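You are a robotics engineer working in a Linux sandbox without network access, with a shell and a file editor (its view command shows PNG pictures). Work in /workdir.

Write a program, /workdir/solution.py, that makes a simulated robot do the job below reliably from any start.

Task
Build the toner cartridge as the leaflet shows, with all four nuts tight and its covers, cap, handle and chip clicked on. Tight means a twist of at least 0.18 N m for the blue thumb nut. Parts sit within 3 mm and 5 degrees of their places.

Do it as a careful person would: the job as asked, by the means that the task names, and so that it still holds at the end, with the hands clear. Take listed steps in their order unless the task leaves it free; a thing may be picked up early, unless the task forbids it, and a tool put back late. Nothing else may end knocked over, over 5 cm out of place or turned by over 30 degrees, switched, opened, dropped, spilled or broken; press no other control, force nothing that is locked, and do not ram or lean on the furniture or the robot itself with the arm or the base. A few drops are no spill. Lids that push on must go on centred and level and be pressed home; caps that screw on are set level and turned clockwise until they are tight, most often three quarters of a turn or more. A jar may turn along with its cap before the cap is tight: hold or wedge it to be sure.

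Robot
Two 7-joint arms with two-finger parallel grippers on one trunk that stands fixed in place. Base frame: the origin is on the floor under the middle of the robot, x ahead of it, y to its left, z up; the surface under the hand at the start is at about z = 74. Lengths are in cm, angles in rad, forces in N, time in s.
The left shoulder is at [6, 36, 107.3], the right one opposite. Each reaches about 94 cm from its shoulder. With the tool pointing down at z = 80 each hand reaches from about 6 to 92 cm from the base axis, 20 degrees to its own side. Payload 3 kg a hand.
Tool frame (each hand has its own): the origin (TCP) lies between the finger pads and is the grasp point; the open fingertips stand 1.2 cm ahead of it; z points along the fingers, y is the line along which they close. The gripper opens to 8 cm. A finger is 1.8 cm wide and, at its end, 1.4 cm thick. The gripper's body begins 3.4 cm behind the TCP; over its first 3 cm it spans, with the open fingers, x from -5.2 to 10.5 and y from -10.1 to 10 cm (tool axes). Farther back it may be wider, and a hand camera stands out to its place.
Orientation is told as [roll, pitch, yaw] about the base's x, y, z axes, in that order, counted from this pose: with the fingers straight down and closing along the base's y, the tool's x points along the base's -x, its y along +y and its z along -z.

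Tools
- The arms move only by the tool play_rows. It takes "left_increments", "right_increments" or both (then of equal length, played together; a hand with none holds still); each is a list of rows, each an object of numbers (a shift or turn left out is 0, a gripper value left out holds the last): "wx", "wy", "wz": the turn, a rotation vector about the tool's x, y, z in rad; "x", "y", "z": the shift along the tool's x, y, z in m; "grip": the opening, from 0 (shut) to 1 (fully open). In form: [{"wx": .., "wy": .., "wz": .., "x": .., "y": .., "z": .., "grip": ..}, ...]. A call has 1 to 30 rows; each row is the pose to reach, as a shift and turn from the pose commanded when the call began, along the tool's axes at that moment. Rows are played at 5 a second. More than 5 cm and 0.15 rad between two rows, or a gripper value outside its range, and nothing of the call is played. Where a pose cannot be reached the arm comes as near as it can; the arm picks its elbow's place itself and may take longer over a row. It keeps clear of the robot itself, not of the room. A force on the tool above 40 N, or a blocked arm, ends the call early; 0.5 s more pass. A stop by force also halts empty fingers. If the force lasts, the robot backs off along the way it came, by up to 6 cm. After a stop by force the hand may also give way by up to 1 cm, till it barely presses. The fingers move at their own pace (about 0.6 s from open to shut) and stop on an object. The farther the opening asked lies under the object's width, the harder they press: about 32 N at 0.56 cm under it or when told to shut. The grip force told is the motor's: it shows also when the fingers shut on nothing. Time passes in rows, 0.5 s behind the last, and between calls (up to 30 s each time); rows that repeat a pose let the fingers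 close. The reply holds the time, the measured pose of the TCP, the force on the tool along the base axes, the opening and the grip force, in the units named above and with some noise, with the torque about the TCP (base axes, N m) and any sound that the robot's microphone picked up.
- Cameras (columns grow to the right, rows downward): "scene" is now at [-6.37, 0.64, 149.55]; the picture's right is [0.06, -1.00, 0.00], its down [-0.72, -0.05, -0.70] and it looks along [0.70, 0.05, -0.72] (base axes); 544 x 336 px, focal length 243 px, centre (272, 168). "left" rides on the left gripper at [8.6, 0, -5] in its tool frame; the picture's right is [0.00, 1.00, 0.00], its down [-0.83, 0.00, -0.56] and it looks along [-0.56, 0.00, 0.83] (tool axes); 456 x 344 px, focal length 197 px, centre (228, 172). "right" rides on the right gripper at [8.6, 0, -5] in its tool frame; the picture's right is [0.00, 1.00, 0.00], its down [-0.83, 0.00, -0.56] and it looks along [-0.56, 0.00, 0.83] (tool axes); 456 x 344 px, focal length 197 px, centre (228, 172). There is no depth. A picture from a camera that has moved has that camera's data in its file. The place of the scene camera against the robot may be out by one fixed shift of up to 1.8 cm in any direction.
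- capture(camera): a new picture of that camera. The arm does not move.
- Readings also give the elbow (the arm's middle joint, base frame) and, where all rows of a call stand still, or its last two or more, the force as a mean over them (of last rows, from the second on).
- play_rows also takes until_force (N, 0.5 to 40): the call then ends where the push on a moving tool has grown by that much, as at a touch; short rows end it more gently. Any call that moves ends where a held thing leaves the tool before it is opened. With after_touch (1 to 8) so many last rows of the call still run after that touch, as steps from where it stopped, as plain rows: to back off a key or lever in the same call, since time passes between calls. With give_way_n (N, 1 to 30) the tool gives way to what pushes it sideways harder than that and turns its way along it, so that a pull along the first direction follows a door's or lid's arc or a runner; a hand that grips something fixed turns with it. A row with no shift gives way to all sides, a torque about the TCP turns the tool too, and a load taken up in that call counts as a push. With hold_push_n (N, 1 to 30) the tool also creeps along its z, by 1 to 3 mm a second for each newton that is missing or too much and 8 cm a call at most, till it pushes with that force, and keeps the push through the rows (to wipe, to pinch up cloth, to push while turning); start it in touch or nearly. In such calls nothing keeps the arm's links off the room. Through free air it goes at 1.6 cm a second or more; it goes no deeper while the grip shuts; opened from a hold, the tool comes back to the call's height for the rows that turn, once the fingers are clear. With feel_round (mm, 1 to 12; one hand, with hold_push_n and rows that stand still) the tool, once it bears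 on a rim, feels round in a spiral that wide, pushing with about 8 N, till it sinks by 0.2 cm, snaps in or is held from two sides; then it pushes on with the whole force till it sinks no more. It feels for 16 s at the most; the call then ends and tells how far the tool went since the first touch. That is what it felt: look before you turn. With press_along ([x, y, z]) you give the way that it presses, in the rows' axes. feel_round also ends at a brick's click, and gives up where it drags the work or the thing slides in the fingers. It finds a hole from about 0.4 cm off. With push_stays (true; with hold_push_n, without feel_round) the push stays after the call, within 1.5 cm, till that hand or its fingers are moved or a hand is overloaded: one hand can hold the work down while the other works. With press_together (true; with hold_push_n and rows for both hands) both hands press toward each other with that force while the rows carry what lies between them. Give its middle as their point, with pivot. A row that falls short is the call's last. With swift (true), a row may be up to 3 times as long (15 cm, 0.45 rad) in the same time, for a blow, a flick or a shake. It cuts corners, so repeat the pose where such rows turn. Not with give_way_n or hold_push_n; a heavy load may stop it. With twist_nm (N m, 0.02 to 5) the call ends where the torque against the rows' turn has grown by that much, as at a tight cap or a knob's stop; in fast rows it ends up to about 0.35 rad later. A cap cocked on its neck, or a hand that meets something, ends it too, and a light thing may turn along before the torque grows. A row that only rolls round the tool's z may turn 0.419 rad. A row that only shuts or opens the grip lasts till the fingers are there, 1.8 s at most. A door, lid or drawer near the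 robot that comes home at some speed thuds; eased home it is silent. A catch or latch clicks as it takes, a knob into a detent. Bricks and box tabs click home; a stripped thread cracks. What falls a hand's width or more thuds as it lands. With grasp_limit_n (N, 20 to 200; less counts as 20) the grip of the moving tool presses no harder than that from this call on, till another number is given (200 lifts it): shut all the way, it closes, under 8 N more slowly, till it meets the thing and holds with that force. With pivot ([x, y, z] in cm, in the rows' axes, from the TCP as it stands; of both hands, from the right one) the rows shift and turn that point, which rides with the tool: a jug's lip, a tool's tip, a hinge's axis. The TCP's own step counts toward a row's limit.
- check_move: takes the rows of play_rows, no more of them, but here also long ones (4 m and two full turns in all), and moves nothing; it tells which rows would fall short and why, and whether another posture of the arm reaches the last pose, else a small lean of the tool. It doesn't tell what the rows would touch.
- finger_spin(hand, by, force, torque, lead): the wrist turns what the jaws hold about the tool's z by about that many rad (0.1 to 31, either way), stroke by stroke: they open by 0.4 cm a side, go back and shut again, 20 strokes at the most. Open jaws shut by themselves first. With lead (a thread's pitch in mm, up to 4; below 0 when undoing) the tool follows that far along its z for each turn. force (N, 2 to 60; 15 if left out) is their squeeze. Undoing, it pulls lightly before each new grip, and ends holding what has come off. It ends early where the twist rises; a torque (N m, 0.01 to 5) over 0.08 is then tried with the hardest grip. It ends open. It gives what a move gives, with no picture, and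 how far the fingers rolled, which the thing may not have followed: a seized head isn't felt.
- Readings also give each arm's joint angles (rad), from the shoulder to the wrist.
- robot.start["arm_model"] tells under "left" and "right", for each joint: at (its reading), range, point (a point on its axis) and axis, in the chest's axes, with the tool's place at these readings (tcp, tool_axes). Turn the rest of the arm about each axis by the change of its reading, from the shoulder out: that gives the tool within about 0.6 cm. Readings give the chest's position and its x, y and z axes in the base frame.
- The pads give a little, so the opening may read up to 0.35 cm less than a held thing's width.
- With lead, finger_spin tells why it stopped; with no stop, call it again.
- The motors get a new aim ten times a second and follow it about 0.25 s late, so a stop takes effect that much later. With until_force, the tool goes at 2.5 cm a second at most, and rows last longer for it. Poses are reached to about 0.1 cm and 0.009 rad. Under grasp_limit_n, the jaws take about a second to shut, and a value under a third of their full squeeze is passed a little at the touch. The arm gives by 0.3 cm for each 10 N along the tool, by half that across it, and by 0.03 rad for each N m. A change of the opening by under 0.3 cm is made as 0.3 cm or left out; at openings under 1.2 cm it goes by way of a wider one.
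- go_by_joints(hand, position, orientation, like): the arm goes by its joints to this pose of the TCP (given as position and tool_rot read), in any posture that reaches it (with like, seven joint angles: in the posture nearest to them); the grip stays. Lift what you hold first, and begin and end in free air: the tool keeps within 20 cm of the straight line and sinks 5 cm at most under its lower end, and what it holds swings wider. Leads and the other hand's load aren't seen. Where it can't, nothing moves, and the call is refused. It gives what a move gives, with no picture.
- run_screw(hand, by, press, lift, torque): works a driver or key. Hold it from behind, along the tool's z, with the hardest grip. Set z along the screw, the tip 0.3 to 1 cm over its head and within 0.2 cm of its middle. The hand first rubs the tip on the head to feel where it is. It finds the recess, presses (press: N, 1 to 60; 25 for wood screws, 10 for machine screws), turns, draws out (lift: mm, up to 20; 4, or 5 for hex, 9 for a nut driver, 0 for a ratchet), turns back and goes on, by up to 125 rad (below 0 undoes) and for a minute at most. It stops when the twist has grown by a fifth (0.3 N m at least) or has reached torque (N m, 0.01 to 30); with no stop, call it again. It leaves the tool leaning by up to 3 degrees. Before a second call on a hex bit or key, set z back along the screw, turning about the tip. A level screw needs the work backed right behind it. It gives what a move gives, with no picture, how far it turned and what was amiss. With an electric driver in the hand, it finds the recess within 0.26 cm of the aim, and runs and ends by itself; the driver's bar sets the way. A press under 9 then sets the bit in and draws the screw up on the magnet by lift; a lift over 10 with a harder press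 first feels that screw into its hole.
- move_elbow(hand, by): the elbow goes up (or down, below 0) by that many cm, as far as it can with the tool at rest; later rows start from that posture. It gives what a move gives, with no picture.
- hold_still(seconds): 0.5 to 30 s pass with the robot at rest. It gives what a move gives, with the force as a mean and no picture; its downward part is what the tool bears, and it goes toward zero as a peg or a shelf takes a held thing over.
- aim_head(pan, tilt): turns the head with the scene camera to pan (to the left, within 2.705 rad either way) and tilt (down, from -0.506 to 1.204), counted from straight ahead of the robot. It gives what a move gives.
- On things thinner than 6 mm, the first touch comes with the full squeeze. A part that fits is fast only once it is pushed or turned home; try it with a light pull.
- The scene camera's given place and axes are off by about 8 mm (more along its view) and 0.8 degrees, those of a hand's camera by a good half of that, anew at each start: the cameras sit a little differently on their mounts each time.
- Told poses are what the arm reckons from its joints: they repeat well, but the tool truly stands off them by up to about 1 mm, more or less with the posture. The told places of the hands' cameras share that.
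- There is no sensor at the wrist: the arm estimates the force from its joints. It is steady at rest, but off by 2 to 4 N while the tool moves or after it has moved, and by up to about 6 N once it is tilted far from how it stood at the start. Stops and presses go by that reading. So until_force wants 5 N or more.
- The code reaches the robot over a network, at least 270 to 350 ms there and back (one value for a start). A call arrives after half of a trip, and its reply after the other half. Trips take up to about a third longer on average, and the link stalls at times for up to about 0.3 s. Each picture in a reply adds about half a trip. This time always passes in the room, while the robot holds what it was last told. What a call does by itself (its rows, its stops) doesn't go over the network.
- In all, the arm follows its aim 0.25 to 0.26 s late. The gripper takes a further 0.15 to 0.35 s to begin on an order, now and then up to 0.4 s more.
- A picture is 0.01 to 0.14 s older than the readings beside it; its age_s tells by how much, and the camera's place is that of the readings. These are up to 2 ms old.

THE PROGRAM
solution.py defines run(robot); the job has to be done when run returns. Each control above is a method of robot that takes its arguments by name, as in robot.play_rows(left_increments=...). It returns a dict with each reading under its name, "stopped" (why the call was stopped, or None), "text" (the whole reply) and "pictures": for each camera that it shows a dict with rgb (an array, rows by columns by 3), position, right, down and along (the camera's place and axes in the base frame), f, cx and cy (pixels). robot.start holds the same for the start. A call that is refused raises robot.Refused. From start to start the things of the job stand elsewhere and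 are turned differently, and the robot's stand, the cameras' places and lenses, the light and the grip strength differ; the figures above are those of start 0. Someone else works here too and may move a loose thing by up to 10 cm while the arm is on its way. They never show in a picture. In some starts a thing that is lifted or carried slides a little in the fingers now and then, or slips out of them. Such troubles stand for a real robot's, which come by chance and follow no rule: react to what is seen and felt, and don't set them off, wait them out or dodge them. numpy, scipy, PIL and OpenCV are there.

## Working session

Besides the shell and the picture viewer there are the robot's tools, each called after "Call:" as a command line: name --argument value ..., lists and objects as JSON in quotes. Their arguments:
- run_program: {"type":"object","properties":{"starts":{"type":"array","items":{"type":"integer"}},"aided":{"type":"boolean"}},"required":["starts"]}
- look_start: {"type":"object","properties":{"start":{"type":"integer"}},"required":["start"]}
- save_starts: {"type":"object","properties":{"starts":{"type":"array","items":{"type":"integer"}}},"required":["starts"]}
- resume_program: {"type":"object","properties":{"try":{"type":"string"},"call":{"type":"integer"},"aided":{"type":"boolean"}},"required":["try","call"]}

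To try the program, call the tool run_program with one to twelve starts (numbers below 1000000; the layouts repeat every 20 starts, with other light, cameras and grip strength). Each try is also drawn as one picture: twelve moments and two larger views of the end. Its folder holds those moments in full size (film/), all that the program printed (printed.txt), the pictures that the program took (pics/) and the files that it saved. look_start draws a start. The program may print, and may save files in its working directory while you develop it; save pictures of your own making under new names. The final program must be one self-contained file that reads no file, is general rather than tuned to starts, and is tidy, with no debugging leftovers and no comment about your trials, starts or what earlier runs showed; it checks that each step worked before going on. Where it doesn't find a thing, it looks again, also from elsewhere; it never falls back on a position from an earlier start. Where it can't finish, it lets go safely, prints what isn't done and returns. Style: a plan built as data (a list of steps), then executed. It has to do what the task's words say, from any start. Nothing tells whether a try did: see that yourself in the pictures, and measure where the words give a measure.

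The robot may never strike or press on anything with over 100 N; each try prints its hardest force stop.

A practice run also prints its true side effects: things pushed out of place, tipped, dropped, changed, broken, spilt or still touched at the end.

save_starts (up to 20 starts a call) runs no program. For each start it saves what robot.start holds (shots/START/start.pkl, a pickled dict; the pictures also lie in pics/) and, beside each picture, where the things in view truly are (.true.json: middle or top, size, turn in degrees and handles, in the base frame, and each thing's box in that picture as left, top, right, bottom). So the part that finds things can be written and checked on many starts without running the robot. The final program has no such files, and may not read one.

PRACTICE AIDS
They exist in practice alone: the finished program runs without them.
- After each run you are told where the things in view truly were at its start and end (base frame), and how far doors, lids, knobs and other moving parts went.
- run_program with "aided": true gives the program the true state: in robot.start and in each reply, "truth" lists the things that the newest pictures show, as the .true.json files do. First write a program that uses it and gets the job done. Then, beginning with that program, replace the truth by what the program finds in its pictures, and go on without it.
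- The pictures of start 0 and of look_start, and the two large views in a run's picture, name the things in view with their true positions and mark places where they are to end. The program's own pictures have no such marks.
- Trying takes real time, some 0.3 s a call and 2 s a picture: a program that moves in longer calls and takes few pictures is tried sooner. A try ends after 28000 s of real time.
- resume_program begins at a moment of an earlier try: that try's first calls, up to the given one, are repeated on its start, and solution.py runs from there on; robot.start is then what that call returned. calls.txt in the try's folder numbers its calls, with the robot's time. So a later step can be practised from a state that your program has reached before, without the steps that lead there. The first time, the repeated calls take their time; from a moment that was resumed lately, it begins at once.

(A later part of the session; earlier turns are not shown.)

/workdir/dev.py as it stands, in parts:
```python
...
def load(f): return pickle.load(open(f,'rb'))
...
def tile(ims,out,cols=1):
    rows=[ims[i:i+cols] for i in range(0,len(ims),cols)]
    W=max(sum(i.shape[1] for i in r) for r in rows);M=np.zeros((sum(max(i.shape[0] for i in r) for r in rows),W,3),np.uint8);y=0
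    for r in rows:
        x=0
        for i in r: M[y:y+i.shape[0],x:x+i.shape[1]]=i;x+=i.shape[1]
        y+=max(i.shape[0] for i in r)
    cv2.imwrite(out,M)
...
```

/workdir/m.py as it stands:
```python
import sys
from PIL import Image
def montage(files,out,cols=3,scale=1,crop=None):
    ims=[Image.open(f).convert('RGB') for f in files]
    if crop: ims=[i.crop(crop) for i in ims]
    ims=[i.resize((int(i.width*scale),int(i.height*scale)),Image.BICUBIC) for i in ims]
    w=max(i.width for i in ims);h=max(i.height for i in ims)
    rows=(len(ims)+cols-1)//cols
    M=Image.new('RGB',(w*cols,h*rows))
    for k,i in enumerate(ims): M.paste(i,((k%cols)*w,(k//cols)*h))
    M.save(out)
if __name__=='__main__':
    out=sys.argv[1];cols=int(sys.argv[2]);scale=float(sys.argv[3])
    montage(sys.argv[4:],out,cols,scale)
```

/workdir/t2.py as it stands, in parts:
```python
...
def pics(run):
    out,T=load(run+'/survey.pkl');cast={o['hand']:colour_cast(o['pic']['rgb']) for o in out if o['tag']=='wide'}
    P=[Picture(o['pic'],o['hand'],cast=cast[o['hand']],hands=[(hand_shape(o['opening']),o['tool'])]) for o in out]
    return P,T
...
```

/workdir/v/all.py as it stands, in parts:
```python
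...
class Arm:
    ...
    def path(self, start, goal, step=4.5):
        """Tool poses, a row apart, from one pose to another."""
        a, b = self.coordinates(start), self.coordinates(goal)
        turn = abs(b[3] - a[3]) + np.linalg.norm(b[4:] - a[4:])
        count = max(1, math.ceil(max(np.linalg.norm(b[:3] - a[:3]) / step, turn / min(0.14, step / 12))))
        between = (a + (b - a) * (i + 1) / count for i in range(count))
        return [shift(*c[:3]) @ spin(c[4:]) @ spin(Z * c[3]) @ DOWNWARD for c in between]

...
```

```bash
cd /workdir && cat src/40_kinds.py src/50_arms.py src/60_world.py
```

```text
# ---------------------------------------------------------------- kinds of things, and finding them

UPRIGHT, ON_SIDE, OTHER_SIDE, UPSIDE_DOWN, ON_END = X * 0, X * HALF, X * -HALF, X * math.pi, Y * HALF
ABOUT_FACE = spin(Z * math.pi)


@dataclass(eq=False)
class Kind:
    """What is known of a kind of thing.

    level: how high above the table its lowest point is likely to be. rests: the turns in which it
    may lie. round_axis: an axis about which it may turn unseen. twin: whether it is the same when
    turned end for end. holes: points on its top that tell its two ends apart.
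    """
    shape: Shape
    level: float
    rests: tuple = (UPRIGHT,)
    round_axis: int = None
    twin: bool = True
    holes: tuple = ()

    def lying(self, rest):
        """Its pose in one of its rests, with its middle over the origin and its lowest point there."""
        turned = spin(rest) @ shift(*-self.shape.middle)
        return shift(z=-apply(turned, self.shape.skin[:, :3])[:, 2].min()) @ turned

    def play(self, shifts, turns):
        play = np.r_[np.ones(3) * shifts, np.ones(3) * turns]
        if self.round_axis is not None:
            play[3 + self.round_axis] = 1e-4
        return play

    def levelled(self, frame):
        """A round thing is turned about its axis until its y lies level."""
        if self.round_axis is None or abs(frame[2, self.round_axis]) > 0.999:
            return frame
        angle = -math.atan2(frame[2, 1], frame[2, 2]) if self.round_axis == 0 else math.atan2(frame[2, 1], frame[2, 0])
        return frame @ spin(np.eye(3)[self.round_axis] * angle)


def roller_kind(paint, radius, core=None):
    return Kind(roller_shape(paint, radius, core), 2.6 - (core or radius), round_axis=0)


KINDS = {
    "leaflet": Kind(leaflet_shape(), -0.3, (Y * 0.524,), twin=False),
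    "mat": Kind(mat_shape(), 0.03),
    "rack": Kind(rack_shape(), 0.03),
    "tray": Kind(tray_shape(), 0.03, twin=False),
    "housing": Kind(housing_shape(), 0.0, twin=False),
    "auger": roller_kind("white", 1.05, 0.5),
    "supply": roller_kind("yellow", 0.8),
    "developer": roller_kind("black", 1.0),
    "charge": roller_kind("grey", 0.65),
    "drum": roller_kind("teal", 1.2),
    "bar": Kind(bar_shape(), RAIL, twin=False, holes=((-2.65, 0, 0.79), (6.74, 0, 0.79))),
    "lid": Kind(lid_shape(), RAIL, twin=False),
    "metering": Kind(metering_shape(), RAIL, twin=False),
    "guard": Kind(guard_shape(), RAIL, twin=False, holes=((-9, 2.09, 0.26), (9, 2.09, 0.26))),
    "nut": Kind(nut_shape(), 0.4, (UPRIGHT, X * 0.69, ON_SIDE, UPSIDE_DOWN), round_axis=2),
    "cap": Kind(cap_shape(), 0.4, (UPRIGHT, X * 0.35, ON_SIDE), round_axis=2),
    "chip": Kind(chip_shape(), 0.4, (UPRIGHT, ON_SIDE, OTHER_SIDE, UPSIDE_DOWN, ON_END)),
    "handle": Kind(handle_shape(), 0.4, (UPRIGHT, ON_SIDE, OTHER_SIDE, UPSIDE_DOWN)),
}


def guesses(pictures, kind, spots, levels, count=40):
    """The likeliest poses of a thing that lies on one of the levels, over one of the spots (x, y)."""
    shape, paint, radius = kind.shape, PAINTS.index(kind.shape.paint), kind.shape.radius
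    own = shape.skin[shape.skin[:, 3] == paint, :3]
    anchor = np.r_[own[np.linalg.norm(own - shape.middle, axis=1).argmin()], 1]
    yaws = spaced(0, math.pi if kind.twin and len(kind.rests) == 1 else 2 * math.pi, np.clip(1.2 / radius, 0.1, 0.5))
    turned = np.concatenate([spin(np.outer(yaws, Z)) @ kind.lying(rest) for rest in kind.rests])
    turned[:, :2, 3] -= (turned @ anchor)[:, :2]
    blur, least = (10, 0.05) if shape.paint == "slate" else (1.2, 0.3)
    seeds = []
    for level in levels:
        points = np.c_[spots, np.full(len(spots), TABLE + level + (turned @ anchor)[:, 2].mean())]
        seen = np.array([p.sample(p.project(points), p.evidence(blur)[..., [paint, -1]]) for p in pictures])
        alike = (seen[..., 0] * seen[..., 1]).sum(0) >= least * seen[..., 1].sum(0)
        alike &= seen[..., 1].any(0) | (radius > 12) & np.any([p.inside(p.project(points)) for p in pictures], 0)
        seeds += [(x, y, TABLE + level) for x, y in spots[alike]]
    if not seeds:
        return np.zeros((0, 4, 4))
    frames = (pose(RANDOM.permutation(seeds)[:30000 // len(turned)])[:, None] @ turned).reshape(-1, 4, 4)
    frames = frames[np.argsort(-sum(picture.rate(shape, frames, 2.5, skip=3)[0] for picture in pictures))[:2000]]
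    cells = np.c_[frames[:, :2, 3] / min(radius, 2.5), 2 * frames[:, :3, 0], 1.4 * frames[:, :3, 2]].round()
    return frames[np.sort(np.unique(cells, axis=0, return_index=True)[1])[:count]]


def pick_out(pictures, kind, frames, play, others=()):
    """Improves guessed poses and gives the best as a Body, with its rating."""
    frames, bodies = improve(pictures, kind.shape, frames, play), []
    for frame in frames:
        if len(bodies) < 4 and not any(np.less(apart(frame, b.frame), (0.25, 0.08)).all() for b in bodies):
            bodies.append(Body(kind.shape, frame, np.minimum(play, kind.play(0.4, 0.15))))
    for body in bodies:
        fit(pictures, [body], others, reaches=(3, 2, 1.5, 1.5))
        body.rating = rating(pictures, kind.shape, body.frame[None])[0]
    return max(bodies, key=lambda body: body.rating + body.match)


def right_way_round(pictures, kind, body, others):
    """The body, or the same turned end for end if that explains the pictures better."""
    middle = shift(*kind.shape.middle)
    turned = Body(kind.shape, body.frame @ middle @ ABOUT_FACE @ inverse(middle), body.play)
    if kind.holes:
        if hole_shade(pictures, kind, turned.frame) > hole_shade(pictures, kind, body.frame):
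            return body
        return pick_out(pictures, kind, turned.frame[None], np.multiply(body.play, 0.2), others)
    turned = pick_out(pictures, kind, np.repeat(turned.frame[None], 12, 0), np.multiply(body.play, 2), others)
    return max(body, turned, key=lambda b: b.rating + b.match)


def hole_shade(pictures, kind, frame):
    """How much lighter than their surroundings the places of a thing's holes are."""
    shade = 0.0
    for picture, hole in itertools.product(pictures, kind.holes):
        points = apply(frame, hole + np.outer([0, -0.55, 0.55], X))
        if picture.shows(points).all():
            light = np.log(picture.sample(picture.project(points)) + 8)[:, 0]
            shade += light[0] - light[1:].mean()
    return shade


# ---------------------------------------------------------------- arms

DOWNWARD = pose(turn=np.diag([-1.0, 1.0, -1.0]))
CAMERA = pose((8.6, 0, -5), Rotation.from_matrix([[0, -0.8269, -0.5624], [1, 0, 0], [0, -0.5624, 0.8269]]).as_matrix())


def tool_at(at, yaw=0.0, pitch=0.0, roll=0.0):
    """A tool that points down. Pitch lifts its camera; roll turns it about its own x."""
    return flat(*at, yaw) @ spin(Y * pitch) @ spin(X * roll) @ DOWNWARD


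def turn_between(a, b):
    """The shortest turn that takes direction a to direction b."""
    return spin(unit(np.cross(a, b)) * math.acos(np.clip(np.dot(a, b), -1, 1)))


class Arm:
    """One arm: where it is, where it was told to be, and its moves."""

    def __init__(self, robot, name, news):
        self.robot, self.name, self.news = robot, name, news
        self.side = 1 if name == "left" else -1
        model = robot.start["arm_model"][name]
        self.shoulder = np.add(robot.start["chest position"], model["point"][0])
        self.aim = self.tool
        self.mount = np.eye(4)

    def reading(self, what):
        return self.news[f"{self.name}_{what}"]

    @property
    def tool(self):
        turn = Rotation.from_euler("xyz", self.reading("tool_rot")).as_matrix()
        return pose(self.reading("position"), turn) @ DOWNWARD

    @property
    def opening(self):
        return self.reading("opening")

    def coordinates(self, frame):
        """Position, yaw within the wrist's range, and lean of a tool pose."""
        lean = turn_between(-Z, frame[:3, 2])
        yaw = heading(inverse(lean) @ frame @ DOWNWARD)
        offset = frame[:3, 3] - self.shoulder
        middle = math.atan2(offset[1], offset[0]) - 0.785 * self.side
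        return np.r_[frame[:3, 3], middle + wrap(yaw - middle), twist(lean)[3:]]

    def spare(self, frame):
        """By how many cm the pose lies within the arm's reach."""
        wrist = frame[:3, 3] - 20.7 * frame[:3, 2] - self.shoulder
        along = wrist @ frame[:3, 2]
        stretch = math.hypot(along, np.linalg.norm(wrist - along * frame[:3, 2]) - 8.8)
        offset = frame[:3, 3] - self.shoulder
        turned = self.coordinates(frame)[3] - math.atan2(offset[1], offset[0]) + 0.785 * self.side
        return min(71.9 - stretch, 20 * (2.6 - abs(turned)))

    def path(self, start, goal, step=4.5):
        """Tool poses, a row apart, from one pose to another."""
        a, b = self.coordinates(start), self.coordinates(goal)
        turn = abs(b[3] - a[3]) + np.linalg.norm(b[4:] - a[4:])
        count = max(1, math.ceil(max(np.linalg.norm(b[:3] - a[:3]) / step, turn / min(0.14, step / 12))))
        between = (a + (b - a) * (i + 1) / count for i in range(count))
        return [shift(*c[:3]) @ spin(c[4:]) @ spin(Z * c[3]) @ DOWNWARD for c in between]

    def call(self, control, **arguments):
        reply = getattr(self.robot, control)(**arguments)
        self.news.update(reply)
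        return reply

    def play(self, frames, opening=None, **options):
        """Plays the poses as rows; returns why they were stopped, or None."""
        while frames:
            steps = [twist(inverse(self.aim) @ frame) / [100, 100, 100, 1, 1, 1] for frame in frames[:30]]
            steps = [step for step in itertools.takewhile(lambda s: np.linalg.norm(s[3:]) < 2.8, steps)]
            rows = [dict(zip(("x", "y", "z", "wx", "wy", "wz"), map(float, step))) for step in steps]
            if opening is not None:
                rows[0]["grip"] = float(np.clip(opening / 8, 0, 1))
            stopped = self.call("play_rows", **{f"{self.name}_increments": rows}, **options)["stopped"]
            if stopped or "hold_push_n" in options or "give_way_n" in options:
                self.aim = self.tool
                return stopped
            self.aim, frames = frames[len(rows) - 1], frames[len(rows):]
        return None

    def trim(self, share=0.6):
        """In free air: takes a share of what the tool stands off its aim as lasting."""
        error = twist(inverse(self.aim) @ self.tool)
        self.aim = self.aim @ untwist(error * (share if np.linalg.norm(error[:3]) < 0.2 else 1))

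    def move(self, *goals, step=4.5, opening=None, **options):
        frames = []
        for goal in goals:
            frames += self.path(frames[-1] if frames else self.aim, goal, step)
        return self.play(frames, opening, **options)

    def grip(self, opening, **options):
        self.play([self.aim], opening, **options)

    def settle(self, goal):
        """Moves to the goal, and takes out what the tool is found to stand off it."""
        self.move(goal, goal, step=1.5)
        error = twist(inverse(goal) @ self.tool)
        self.trim()
        if np.linalg.norm(error[:3]) > 0.1 or np.linalg.norm(error[3:]) > 0.008:
            self.play([goal, goal])


# ---------------------------------------------------------------- what stands where

WORK_AREA = grid(np.arange(42, 96, 0.5), np.arange(-62, 66, 0.5))
LOADS = {"rack": ("drum", "supply", "developer", "charge", "auger"),
         "tray": ("guard", "metering", "lid", "bar", "bar"),
         "mat": ("cap", "handle", "nut", "nut", "nut", "nut", "chip")}
ON_TABLE = (1, 1, 1e-4, 1e-4, 1e-4, 0.1)
MOUNT_PLAY = (0.6, 0.6, 0.6, 0.01, 0.01, 0.01)
ANY_LEVEL = (0.3, 1.5, 2.7, 4.0)


class World:
    """The robot's two arms, and the things as they were last seen."""

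    def __init__(self, robot):
        self.news = dict(robot.start)
        self.arms = self.left, self.right = [Arm(robot, name, self.news) for name in ("left", "right")]
        self.fixed, self.loose = {}, []

    @property
    def bodies(self):
        return list(self.fixed.values()) + self.loose

    def others(self, *but):
        return [(body.shape, body.frame) for body in self.bodies if body not in but]

    def find(self, pictures, name, near=None, within=0.0, levels=None, instead=None):
        """Searches the pictures for a thing of this kind, near a body or anywhere; None if there is no sign of it."""
        kind, spots = KINDS[name], WORK_AREA
        if near is not None:
            points = apply(inverse(near.frame), np.c_[spots, np.full(len(spots), near.centre[2])])
            spots = spots[(np.abs(points - near.shape.middle) < np.ptp(near.shape.skin[:, :3], axis=0) / 2 + within).all(1)]
        for body in self.bodies:
            if body is not instead and len(spots) and (body.shape.paint == "slate") == (kind.shape.paint == "slate"):
                points = apply(inverse(body.frame), np.c_[spots, np.full(len(spots), body.centre[2])])
                spots = spots[(points[:, 0] < -10) | (np.abs(points[:, 1]) > 23) if body.name == "leaflet" else
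                              (np.abs(points - body.shape.middle) > np.ptp(body.shape.skin[:, :3], axis=0) / 2).any(1)]
        frames = guesses(pictures, kind, spots, levels or [kind.level])
        if not len(frames):
            return None
        standing = name in ("housing", "rack", "tray", "mat")
        play = kind.play((1.2, 1.2, 0.3), (1e-4, 1e-4, 0.1)) if standing else kind.play(0.6, min(0.3, 1.2 / kind.shape.radius))
        body = pick_out(pictures, kind, frames, play, self.others(instead))
        if not kind.twin and name != "leaflet":
            body = right_way_round(pictures, kind, body, self.others(instead))
        if standing:
            body.frame, body.play = flat(*body.frame[:2, 3], TABLE, heading(body.frame)), ON_TABLE
        body.name = name
        return body

    def calibrate(self, pictures, bodies, reaches):
        """Finds how the hand cameras really sit, from several views of the same bodies."""
        mounts = {arm.name: MOUNT_PLAY for arm in self.arms}
        corrections = fit(pictures, bodies, self.others(*bodies), mounts, reaches)
        for arm in self.arms:
            arm.mount = arm.mount @ corrections[arm.name]
```

```bash
cd /workdir && cat dev.py t2.py x6.py
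```

```text
import glob,pickle,sys,os,time
def source(upto=99):
    return ''.join(open(f).read() for f in sorted(glob.glob('/workdir/src/[0-9]*.py')) if int(os.path.basename(f)[:2])<=upto)
exec(compile(source(),'/workdir/v/all.py','exec'));open('/workdir/v/all.py','w').write(source())
np.set_printoptions(precision=3,suppress=True,linewidth=170)
def load(f): return pickle.load(open(f,'rb'))
def overlay(pic,bodies,others=(),s=2,gam=0.7,crop=None,flip=True,pad=15):
    im=cv2.resize((255*(pic.rgb/255)**gam).astype(np.uint8)[:,:,::-1],None,fx=s,fy=s,interpolation=cv2.INTER_CUBIC);allp=[]
    for b in bodies:
        rest=[(c.shape,c.frame) for c in bodies if c is not b]+list(others)
        pts,px,n=pic.edges_of(b.shape,b.frame,rest);allp.append(px)
        e,st=pic.nearest_edges(px,n,1.5)
        for p,ee,ss in zip(px,e,st):
            cv2.circle(im,(int((p[0]*s-.5)*16),int((p[1]*s-.5)*16)),12 if s<3 else 18,(0,255,0) if abs(ee)<.7 and ss>4 else (0,0,255),-1,cv2.LINE_AA,4)
    if crop=='auto':
        a=np.concatenate(allp)
        crop=(*np.maximum(a.min(0)-pad,0),*(a.max(0)+pad)) if len(a) else (0,0,50,50)
    if crop is not None: c=[int(x*s) for x in crop];im=im[c[1]:c[3],c[0]:c[2]]
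    return np.ascontiguousarray(im[::-1,::-1] if flip and pic.name!='scene' else im)
def tile(ims,out,cols=1):
    rows=[ims[i:i+cols] for i in range(0,len(ims),cols)]
    W=max(sum(i.shape[1] for i in r) for r in rows);M=np.zeros((sum(max(i.shape[0] for i in r) for r in rows),W,3),np.uint8);y=0
    for r in rows:
        x=0
        for i in r: M[y:y+i.shape[0],x:x+i.shape[1]]=i;x+=i.shape[1]
        y+=max(i.shape[0] for i in r)
    cv2.imwrite(out,M)
def toolpose(r,h): return pose(r[h+'_position'],Rotation.from_euler('xyz',r[h+'_tool_rot']).as_matrix()@np.diag([-1.,1,-1]))
MOUNT0=pose((8.6,0,-5),np.array([[0,1,0],[-.8269,0,-.5624],[-.5624,0,.8269]]).T)
CAL=load('/workdir/cal203.pkl')
def P203(i,f=None):
    h='right' if i<32 else 'left';d=load(f or f'/workdir/runs/007_start203/w{i:02d}.pkl')
    p=Picture(d['pic'],h,untwist(CAL[h,6][:6]));p.tool=p.told@inverse(MOUNT0);p.cast=(-.02,.01,0) if i<32 else (-.04,.025,0);p.hands=[(hand_shape(8),p.tool)]
    return p
def fit_dims(build,P,items,free=None,reaches=(3,2,1.5,1.5),prior=0.3):
    """items: list of (pictures, Body, others[, build args]); alternates joint GN on dims + body poses"""
    keys=free or list(P);P=dict(P);P0=dict(P)
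    for reach in reaches:
        A=[];E=[];S=[]
        for k,it in enumerate(items):
            pics,body,others=it[:3];arg=it[3:] 
            sh=build(P,*arg);body.shape=sh
            alt=[build({**P,q:P[q]+1e-5},*arg) for q in keys]
            for pic in pics:
                eye=apply(inverse(body.frame),pic.eye);base=sh.edges(eye)[0]
                pts,px,n=pic.edges_of(sh,body.frame,others)
                if not len(pts): continue
                from scipy.spatial import cKDTree
                idx=cKDTree(apply(body.frame,base)).query(pts)[1]
                e,st=pic.nearest_edges(px,n,reach)
                J=np.zeros((len(pts),len(keys)+6*len(items)))
                for j,a in enumerate(alt):
                    q=a.edges(eye)[0]
                    if len(q)==len(base): J[:,j]=((pic.project(apply(body.frame,q[idx]))-px)*n).sum(1)/1e-5
                for j in range(6):
                    J[:,len(keys)+6*k+j]=((pic.project(apply(body.frame@untwist(np.eye(6)[j]*1e-5),base[idx]))-px)*n).sum(1)/1e-5
                A.append(J);E.append(e);S.append(st)
        A,E,S=map(np.concatenate,(A,E,S));tr=S**2/(S**2+64)
        w=np.r_[np.full(len(keys),1/prior**2),np.concatenate([1/np.array(it[1].play)**2 for it in items])]
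        x=np.zeros(len(w));cur=np.zeros(len(w));cur[:len(keys)]=[P[q]-P0[q] for q in keys]
        for sc in (.6,.4,.3,.3):
            wt=tr/(1+((E-A@x)/(sc*reach))**2)**2;N=A.T@(A*wt[:,None])+np.diag(w);x=np.linalg.solve(N,A.T@(wt*E)-w*cur)
        for j,q in enumerate(keys): P[q]+=x[j]
        for k,it in enumerate(items): it[1].frame=it[1].frame@untwist(x[len(keys)+6*k:][:6])
    sd=np.sqrt(np.diag(np.linalg.inv(N)))
    print(' '.join(f'{q}={P[q]:.3f}'+(f'(±{sd[j]:.2f})' if sd[j]>.03 else '') for j,q in enumerate(keys)),'| med',round(float(np.median(np.abs(E))),3))
    for it in items: it[1].shape=build(P,*it[3:])
    return P
def rect(p,F,o,ex,ey,xr,yr,s=60,gam=0.6,gr=0.5,gain=1):
    a=xr[0]+(np.arange(int((xr[1]-xr[0])*s))+.5)/s;b=yr[1]-(np.arange(int((yr[1]-yr[0])*s))+.5)/s
    Q=apply(F,np.array(o,float)+a[None,:,None]*np.array(ex,float)+b[:,None,None]*np.array(ey,float))
    uv=(p.project(Q)-0.5).astype(np.float32)
    im=cv2.remap(p.rgb,uv[...,0],uv[...,1],cv2.INTER_CUBIC)
    im=np.clip(255*gain*(np.maximum(im,0)/255.)**gam,0,255).astype(np.uint8)[:,:,::-1].copy()
    if gr:
      for x in np.arange(np.ceil(xr[0]/gr)*gr,xr[1],gr):
        u=int(round((x-xr[0])*s))
        if x==int(x):cv2.putText(im,f'{x:g}',(u+2,12),0,0.4,(0,0,255),1)
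        for y in np.arange(np.ceil(yr[0]/gr)*gr,yr[1],gr):
            v=int(round((yr[1]-y)*s));cv2.drawMarker(im,(u,v),(0,0,255),cv2.MARKER_CROSS,5 if x==int(x) and y==int(y) else 2,1)
      for y in np.arange(np.ceil(yr[0]),yr[1],1):
        v=int(round((yr[1]-y)*s));cv2.putText(im,f'{y:g}',(2,v-2),0,0.4,(0,0,255),1)
    return im
def aim(p,c,half=2,s=340,gam=.7):
    """virtual camera looking at c"""
    c=np.array(c,float);z=unit(c-p.eye);x=unit(np.cross(z,Z)) if abs(z[2])<.98 else -p.camera[:3,0];x=unit(x-z*(x@z));y=np.cross(x,z)
    return rect(p,np.eye(4),c,x,y,(-half,half),(-half,half),s/2/half,gam,0)
def PX(f,h):
    d=load(f);p=Picture(d['pic'],h,untwist(CAL[h,6][:6]));p.tool=p.told@inverse(MOUNT0);p.news=d['news'];p.hands=[(hand_shape(p.news[h+'_opening']),p.tool)];return p
from dev import *
import json
class FR:
    def __init__(s,n): s.start=load(f'shots/{n%20}/start.pkl')
def pics(run):
    out,T=load(run+'/survey.pkl');cast={o['hand']:colour_cast(o['pic']['rgb']) for o in out if o['tag']=='wide'}
    P=[Picture(o['pic'],o['hand'],cast=cast[o['hand']],hands=[(hand_shape(o['opening']),o['tool'])]) for o in out]
    return P,T
NM=dict(housing='housing',auger='auger',supply='supply',developer='developer',charge='charge',drum='imaging',bar='bearing',lid='lid',metering='metering',guard='guard',nut='nut',cap='cap',chip='chip',handle='handle')
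def err(b,T):
    c=[np.array(q['centre']) for q in T if NM.get(b.name,'#') in q['name']]
    return min((b.centre-x for x in c),key=np.linalg.norm) if c else np.full(3,np.nan)
if __name__=='__main__':
  ims=[]
  for s in map(int,sys.argv[1:]):
    P,T=pics(f'runs/016_start{s}');w=World(FR(s));t=time.time();print('---',s)
    for n in('housing','rack','tray','mat'):
        c=[b for b in(w.find([p],n) for p in P[:2]) if b];w.fixed[n]=max(c,key=lambda b:b.rating+b.match)
    t1=time.time()
    w.calibrate(P,[w.fixed[n] for n in('rack','tray','mat')],(14,10,7,5,3))
    m0=[twist(a.mount) for a in w.arms]
    w.fixed['housing']=w.find([P[3],P[5]],'housing',w.fixed['housing'],1,instead=w.fixed['housing'])
    w.calibrate(P,list(w.fixed.values()),(3,2,1.5))
    m1=[twist(a.mount) for a in w.arms];t2=time.time()
    w.fixed['leaflet']=w.find(P[:2],'leaflet')
    for f,use in(('rack',[P[1],P[2]]),('tray',[P[0],P[4]]),('mat',[P[3],P[5],P[0],P[1]])):
        for n in LOADS[f]:
            b=w.find(use,n,w.fixed[f],5)
            if b: w.loose.append(b)
            else: print('NO',n)
    t3=time.time()
    w.calibrate(P,[b for b in w.bodies if b.name!='leaflet'],(2,1.5))
    print('t',np.diff([t,t1,t2,t3,time.time()]).round(1),'mount',[twist(a.mount) for a in w.arms],'chg',np.abs(np.array(m0)-m1).max().round(2),np.abs(np.array([twist(a.mount) for a in w.arms])-m1).max().round(2))
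    print('; '.join(f'{b.name} {b.match:.2f}/{b.rating:.2f}'+(f' ERR{err(b,T).round(2)}' if np.linalg.norm(err(b,T))>.25 else '') for b in w.bodies), twist(w.fixed['leaflet'].frame))
    ims+=[overlay(p,w.bodies,s=1.3) for p in (P[2],P[4],P[5])]
    pickle.dump([(b.name,b.frame) for b in w.bodies],open(f'v/world{s}.pkl','wb'))
  tile(ims,'v/a.png',3)
import pickle
def run(robot):
    news=dict(robot.start);L,R=Arm(robot,'left',news),Arm(robot,'right',news);out=[];T={}
    def add(r):
        t=r.get('truth') or [];t=t['things'] if isinstance(t,dict) else t
        for q in t: T[q['name'],tuple(np.round(q['centre'][:2]))]=q
    add(robot.start)
    def get(n): return [np.array(q['centre']) for k,q in T.items() if n in k[0]]
    def view(a,target,dist,yaw,pitch,tag):
        while True:
            F=tool_at((0,0,0),yaw,pitch);C=F@CAMERA;F=shift(*(np.array(target,float)-C[:3,2]*dist-C[:3,3]))@F
            if a.spare(F)>1.5 or pitch<-.3: break
            pitch-=.05
        a.move(F,F);r=robot.capture(camera=a.name);add(r)
        out.append(dict(tag=tag,hand=a.name,pic=r['pictures'][a.name],tool=a.tool,opening=a.opening,pitch=pitch))
    view(R,(63,-16,74),37,0,.4,'wide');view(L,(63,27,74),37,0,.4,'wide')
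    H=get('housing')[0];mat=np.mean(get('nut')+get('cap'),0);mid=(H+mat)/2
    view(L,get('developer')[0],28,.7,.45,'rack');view(R,mid,28,1.1,.4,'mid')
    view(R,get('metering')[0]+[0,5,0],28,-.7,.45,'tray');view(L,mid,28,-1.1,.4,'mid')
    R.move(tool_at((45,-48,98)))
    c=[q for k,q in T.items() if 'chip' in k[0]]
    if c:
        c=c[0];y=wrap(2*(math.radians(c['yaw'])+HALF+.2))/2-.2
        for yaw in (y,y-math.pi if y>-.5 else y+math.pi): view(L,c['centre'],17,yaw,0,'chip')
    pickle.dump((out,list(T.values())),open('survey.pkl','wb'))
```

```bash
cd /workdir && ls shots/0 shots/0/pics && python3 -c "
import json
d=json.load(open('shots/0/pics/000_scene.true.json'))
t=d['things'] if isinstance(d,dict) else d
for q in t: print({k:v for k,v in q.items() if k!='box'})
" | cut -c1-250; python3 m.py v/a.png 4 0.7 $(for s in 0 1 2 3 4 5 6 7 8 9 10 11; do echo shots/$s/pics/000_scene.png; done)
```

```text
shots/0:
pics
start.pkl

shots/0/pics:
000_left.json
000_left.png
000_left.true.json
000_right.json
000_right.png
000_right.true.json
000_scene.json
000_scene.png
000_scene.true.json
{'name': 'cartridge housing', 'centre': [71.4, 7.8, 76.9], 'size': [28.0, 17.3, 5.9], 'yaw': -87.0, 'tilt': 0, 'foot_top_z': [74.0, 79.9], 'handles': [[64.7, 7.5, 77.0]]}
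{'name': 'toner auger', 'centre': [64.0, 51.3, 76.6], 'size': [27.8, 2.1, 2.1], 'yaw': 4.0, 'tilt': 0, 'foot_top_z': [75.5, 77.6]}
{'name': 'supply roller', 'centre': [64.4, 46.1, 76.6], 'size': [27.8, 1.6, 1.6], 'yaw': 4.0, 'tilt': 0, 'foot_top_z': [75.8, 77.4]}
{'name': 'developer roller', 'centre': [64.7, 40.9, 76.6], 'size': [27.8, 2.0, 2.0], 'yaw': 4.0, 'tilt': 0, 'foot_top_z': [75.6, 77.6]}
{'name': 'imaging drum', 'centre': [65.1, 35.5, 76.6], 'size': [27.8, 2.4, 2.4], 'yaw': 4.0, 'tilt': 0, 'foot_top_z': [75.4, 77.8]}
{'name': 'charge roller', 'centre': [65.4, 30.3, 76.6], 'size': [27.8, 1.3, 1.3], 'yaw': 4.0, 'tilt': 0, 'foot_top_z': [76.0, 77.2]}
{'name': 'metering bar', 'centre': [64.0, -29.9, 75.8], 'size': [24.6, 3.4, 0.6], 'yaw': 4.0, 'tilt': 0, 'foot_top_z': [75.5, 76.1]}
{'name': 'bearing bar', 'centre': [56.4, -36.0, 75.9], 'size': [1.4, 15.1, 0.8], 'yaw': -86.0, 'tilt': 0, 'foot_top_z': [75.5, 76.3]}
{'name': 'bearing bar', 'centre': [72.4, -34.9, 75.9], 'size': [1.4, 15.1, 0.8], 'yaw': -86.0, 'tilt': 0, 'foot_top_z': [75.5, 76.3]}
{'name': 'hopper lid', 'centre': [62.9, -14.7, 76.3], 'size': [24.9, 4.9, 1.6], 'yaw': 4.0, 'tilt': 0, 'foot_top_z': [75.5, 77.1]}
{'name': 'drum guard', 'centre': [63.5, -22.5, 76.5], 'size': [24.4, 5.3, 2.0], 'yaw': 4.0, 'tilt': 0, 'foot_top_z': [75.5, 77.5]}
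{'name': 'blue thumb nut', 'centre': [57.2, 17.9, 75.3], 'size': [2.6, 2.6, 1.5], 'yaw': -91.0, 'tilt': 0, 'foot_top_z': [74.6, 76.1]}
{'name': 'blue thumb nut', 'centre': [58.7, 6.4, 75.3], 'size': [2.6, 2.6, 1.5], 'yaw': 8.0, 'tilt': 0, 'foot_top_z': [74.6, 76.1]}
{'name': 'blue thumb nut', 'centre': [57.1, 11.9, 75.3], 'size': [2.6, 2.6, 1.5], 'yaw': -91.0, 'tilt': 0, 'foot_top_z': [74.6, 76.1]}
{'name': 'blue thumb nut', 'centre': [51.8, 0.2, 75.3], 'size': [2.6, 2.6, 1.5], 'yaw': 23.0, 'tilt': 0, 'foot_top_z': [74.6, 76.1]}
{'name': 'filler cap', 'centre': [52.0, 5.7, 75.3], 'size': [2.6, 2.6, 1.5], 'yaw': -149.0, 'tilt': 0, 'foot_top_z': [74.6, 76.1]}
```

View /workdir/v/a.png

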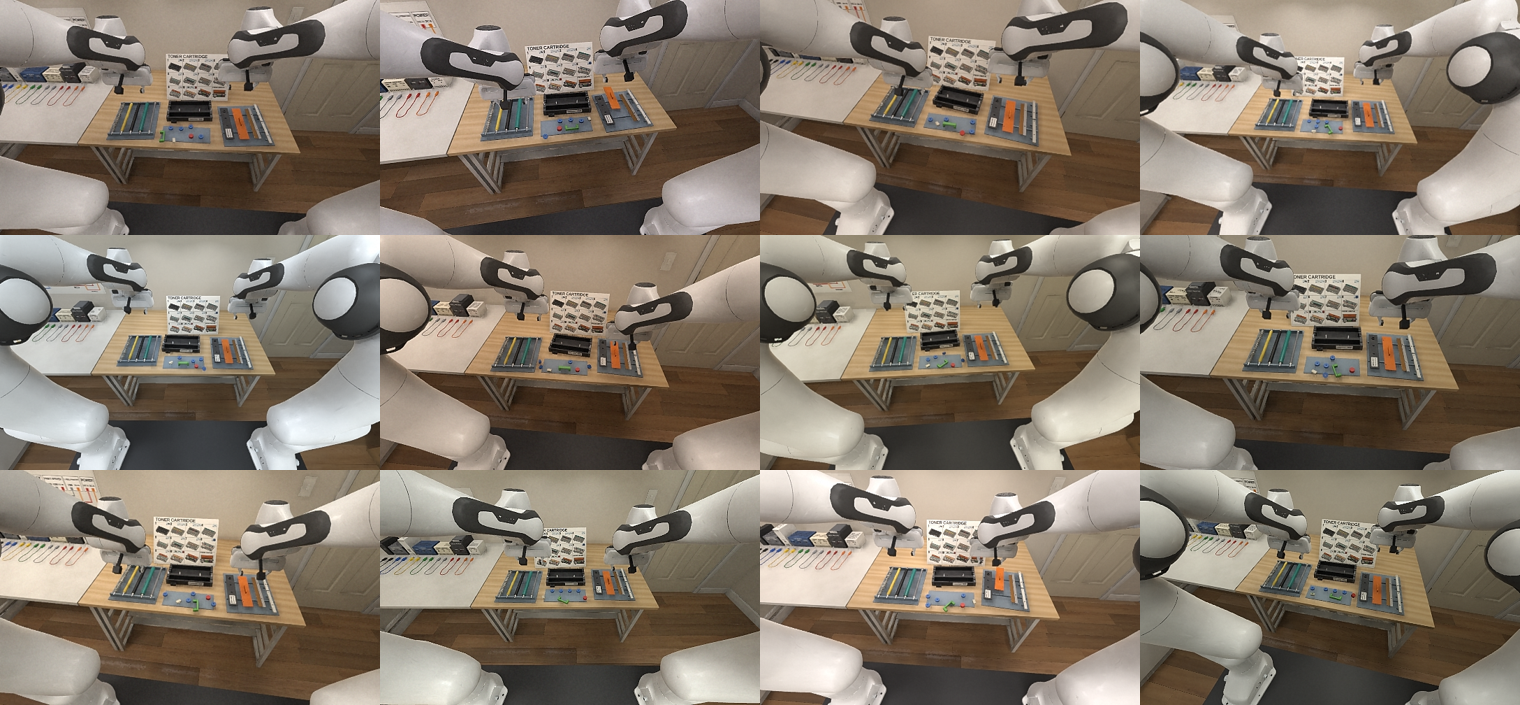

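```bash
cd /workdir && cat > /tmp/a.py <<'E'
import sys;sys.path.insert(0,'/workdir')
from t2 import *
ims=[]
for s in (20,21,25):
    P,T=pics(f'runs/016_start{s}')
    ims+=[np.ascontiguousarray(p.rgb.astype(np.uint8)[::-1,::-1,::-1]) for p in (P[0],P[1],P[3],P[5])]
tile(ims,'v/a.png',4)
E
python3 /tmp/a.py
```

```text
(no output)
```

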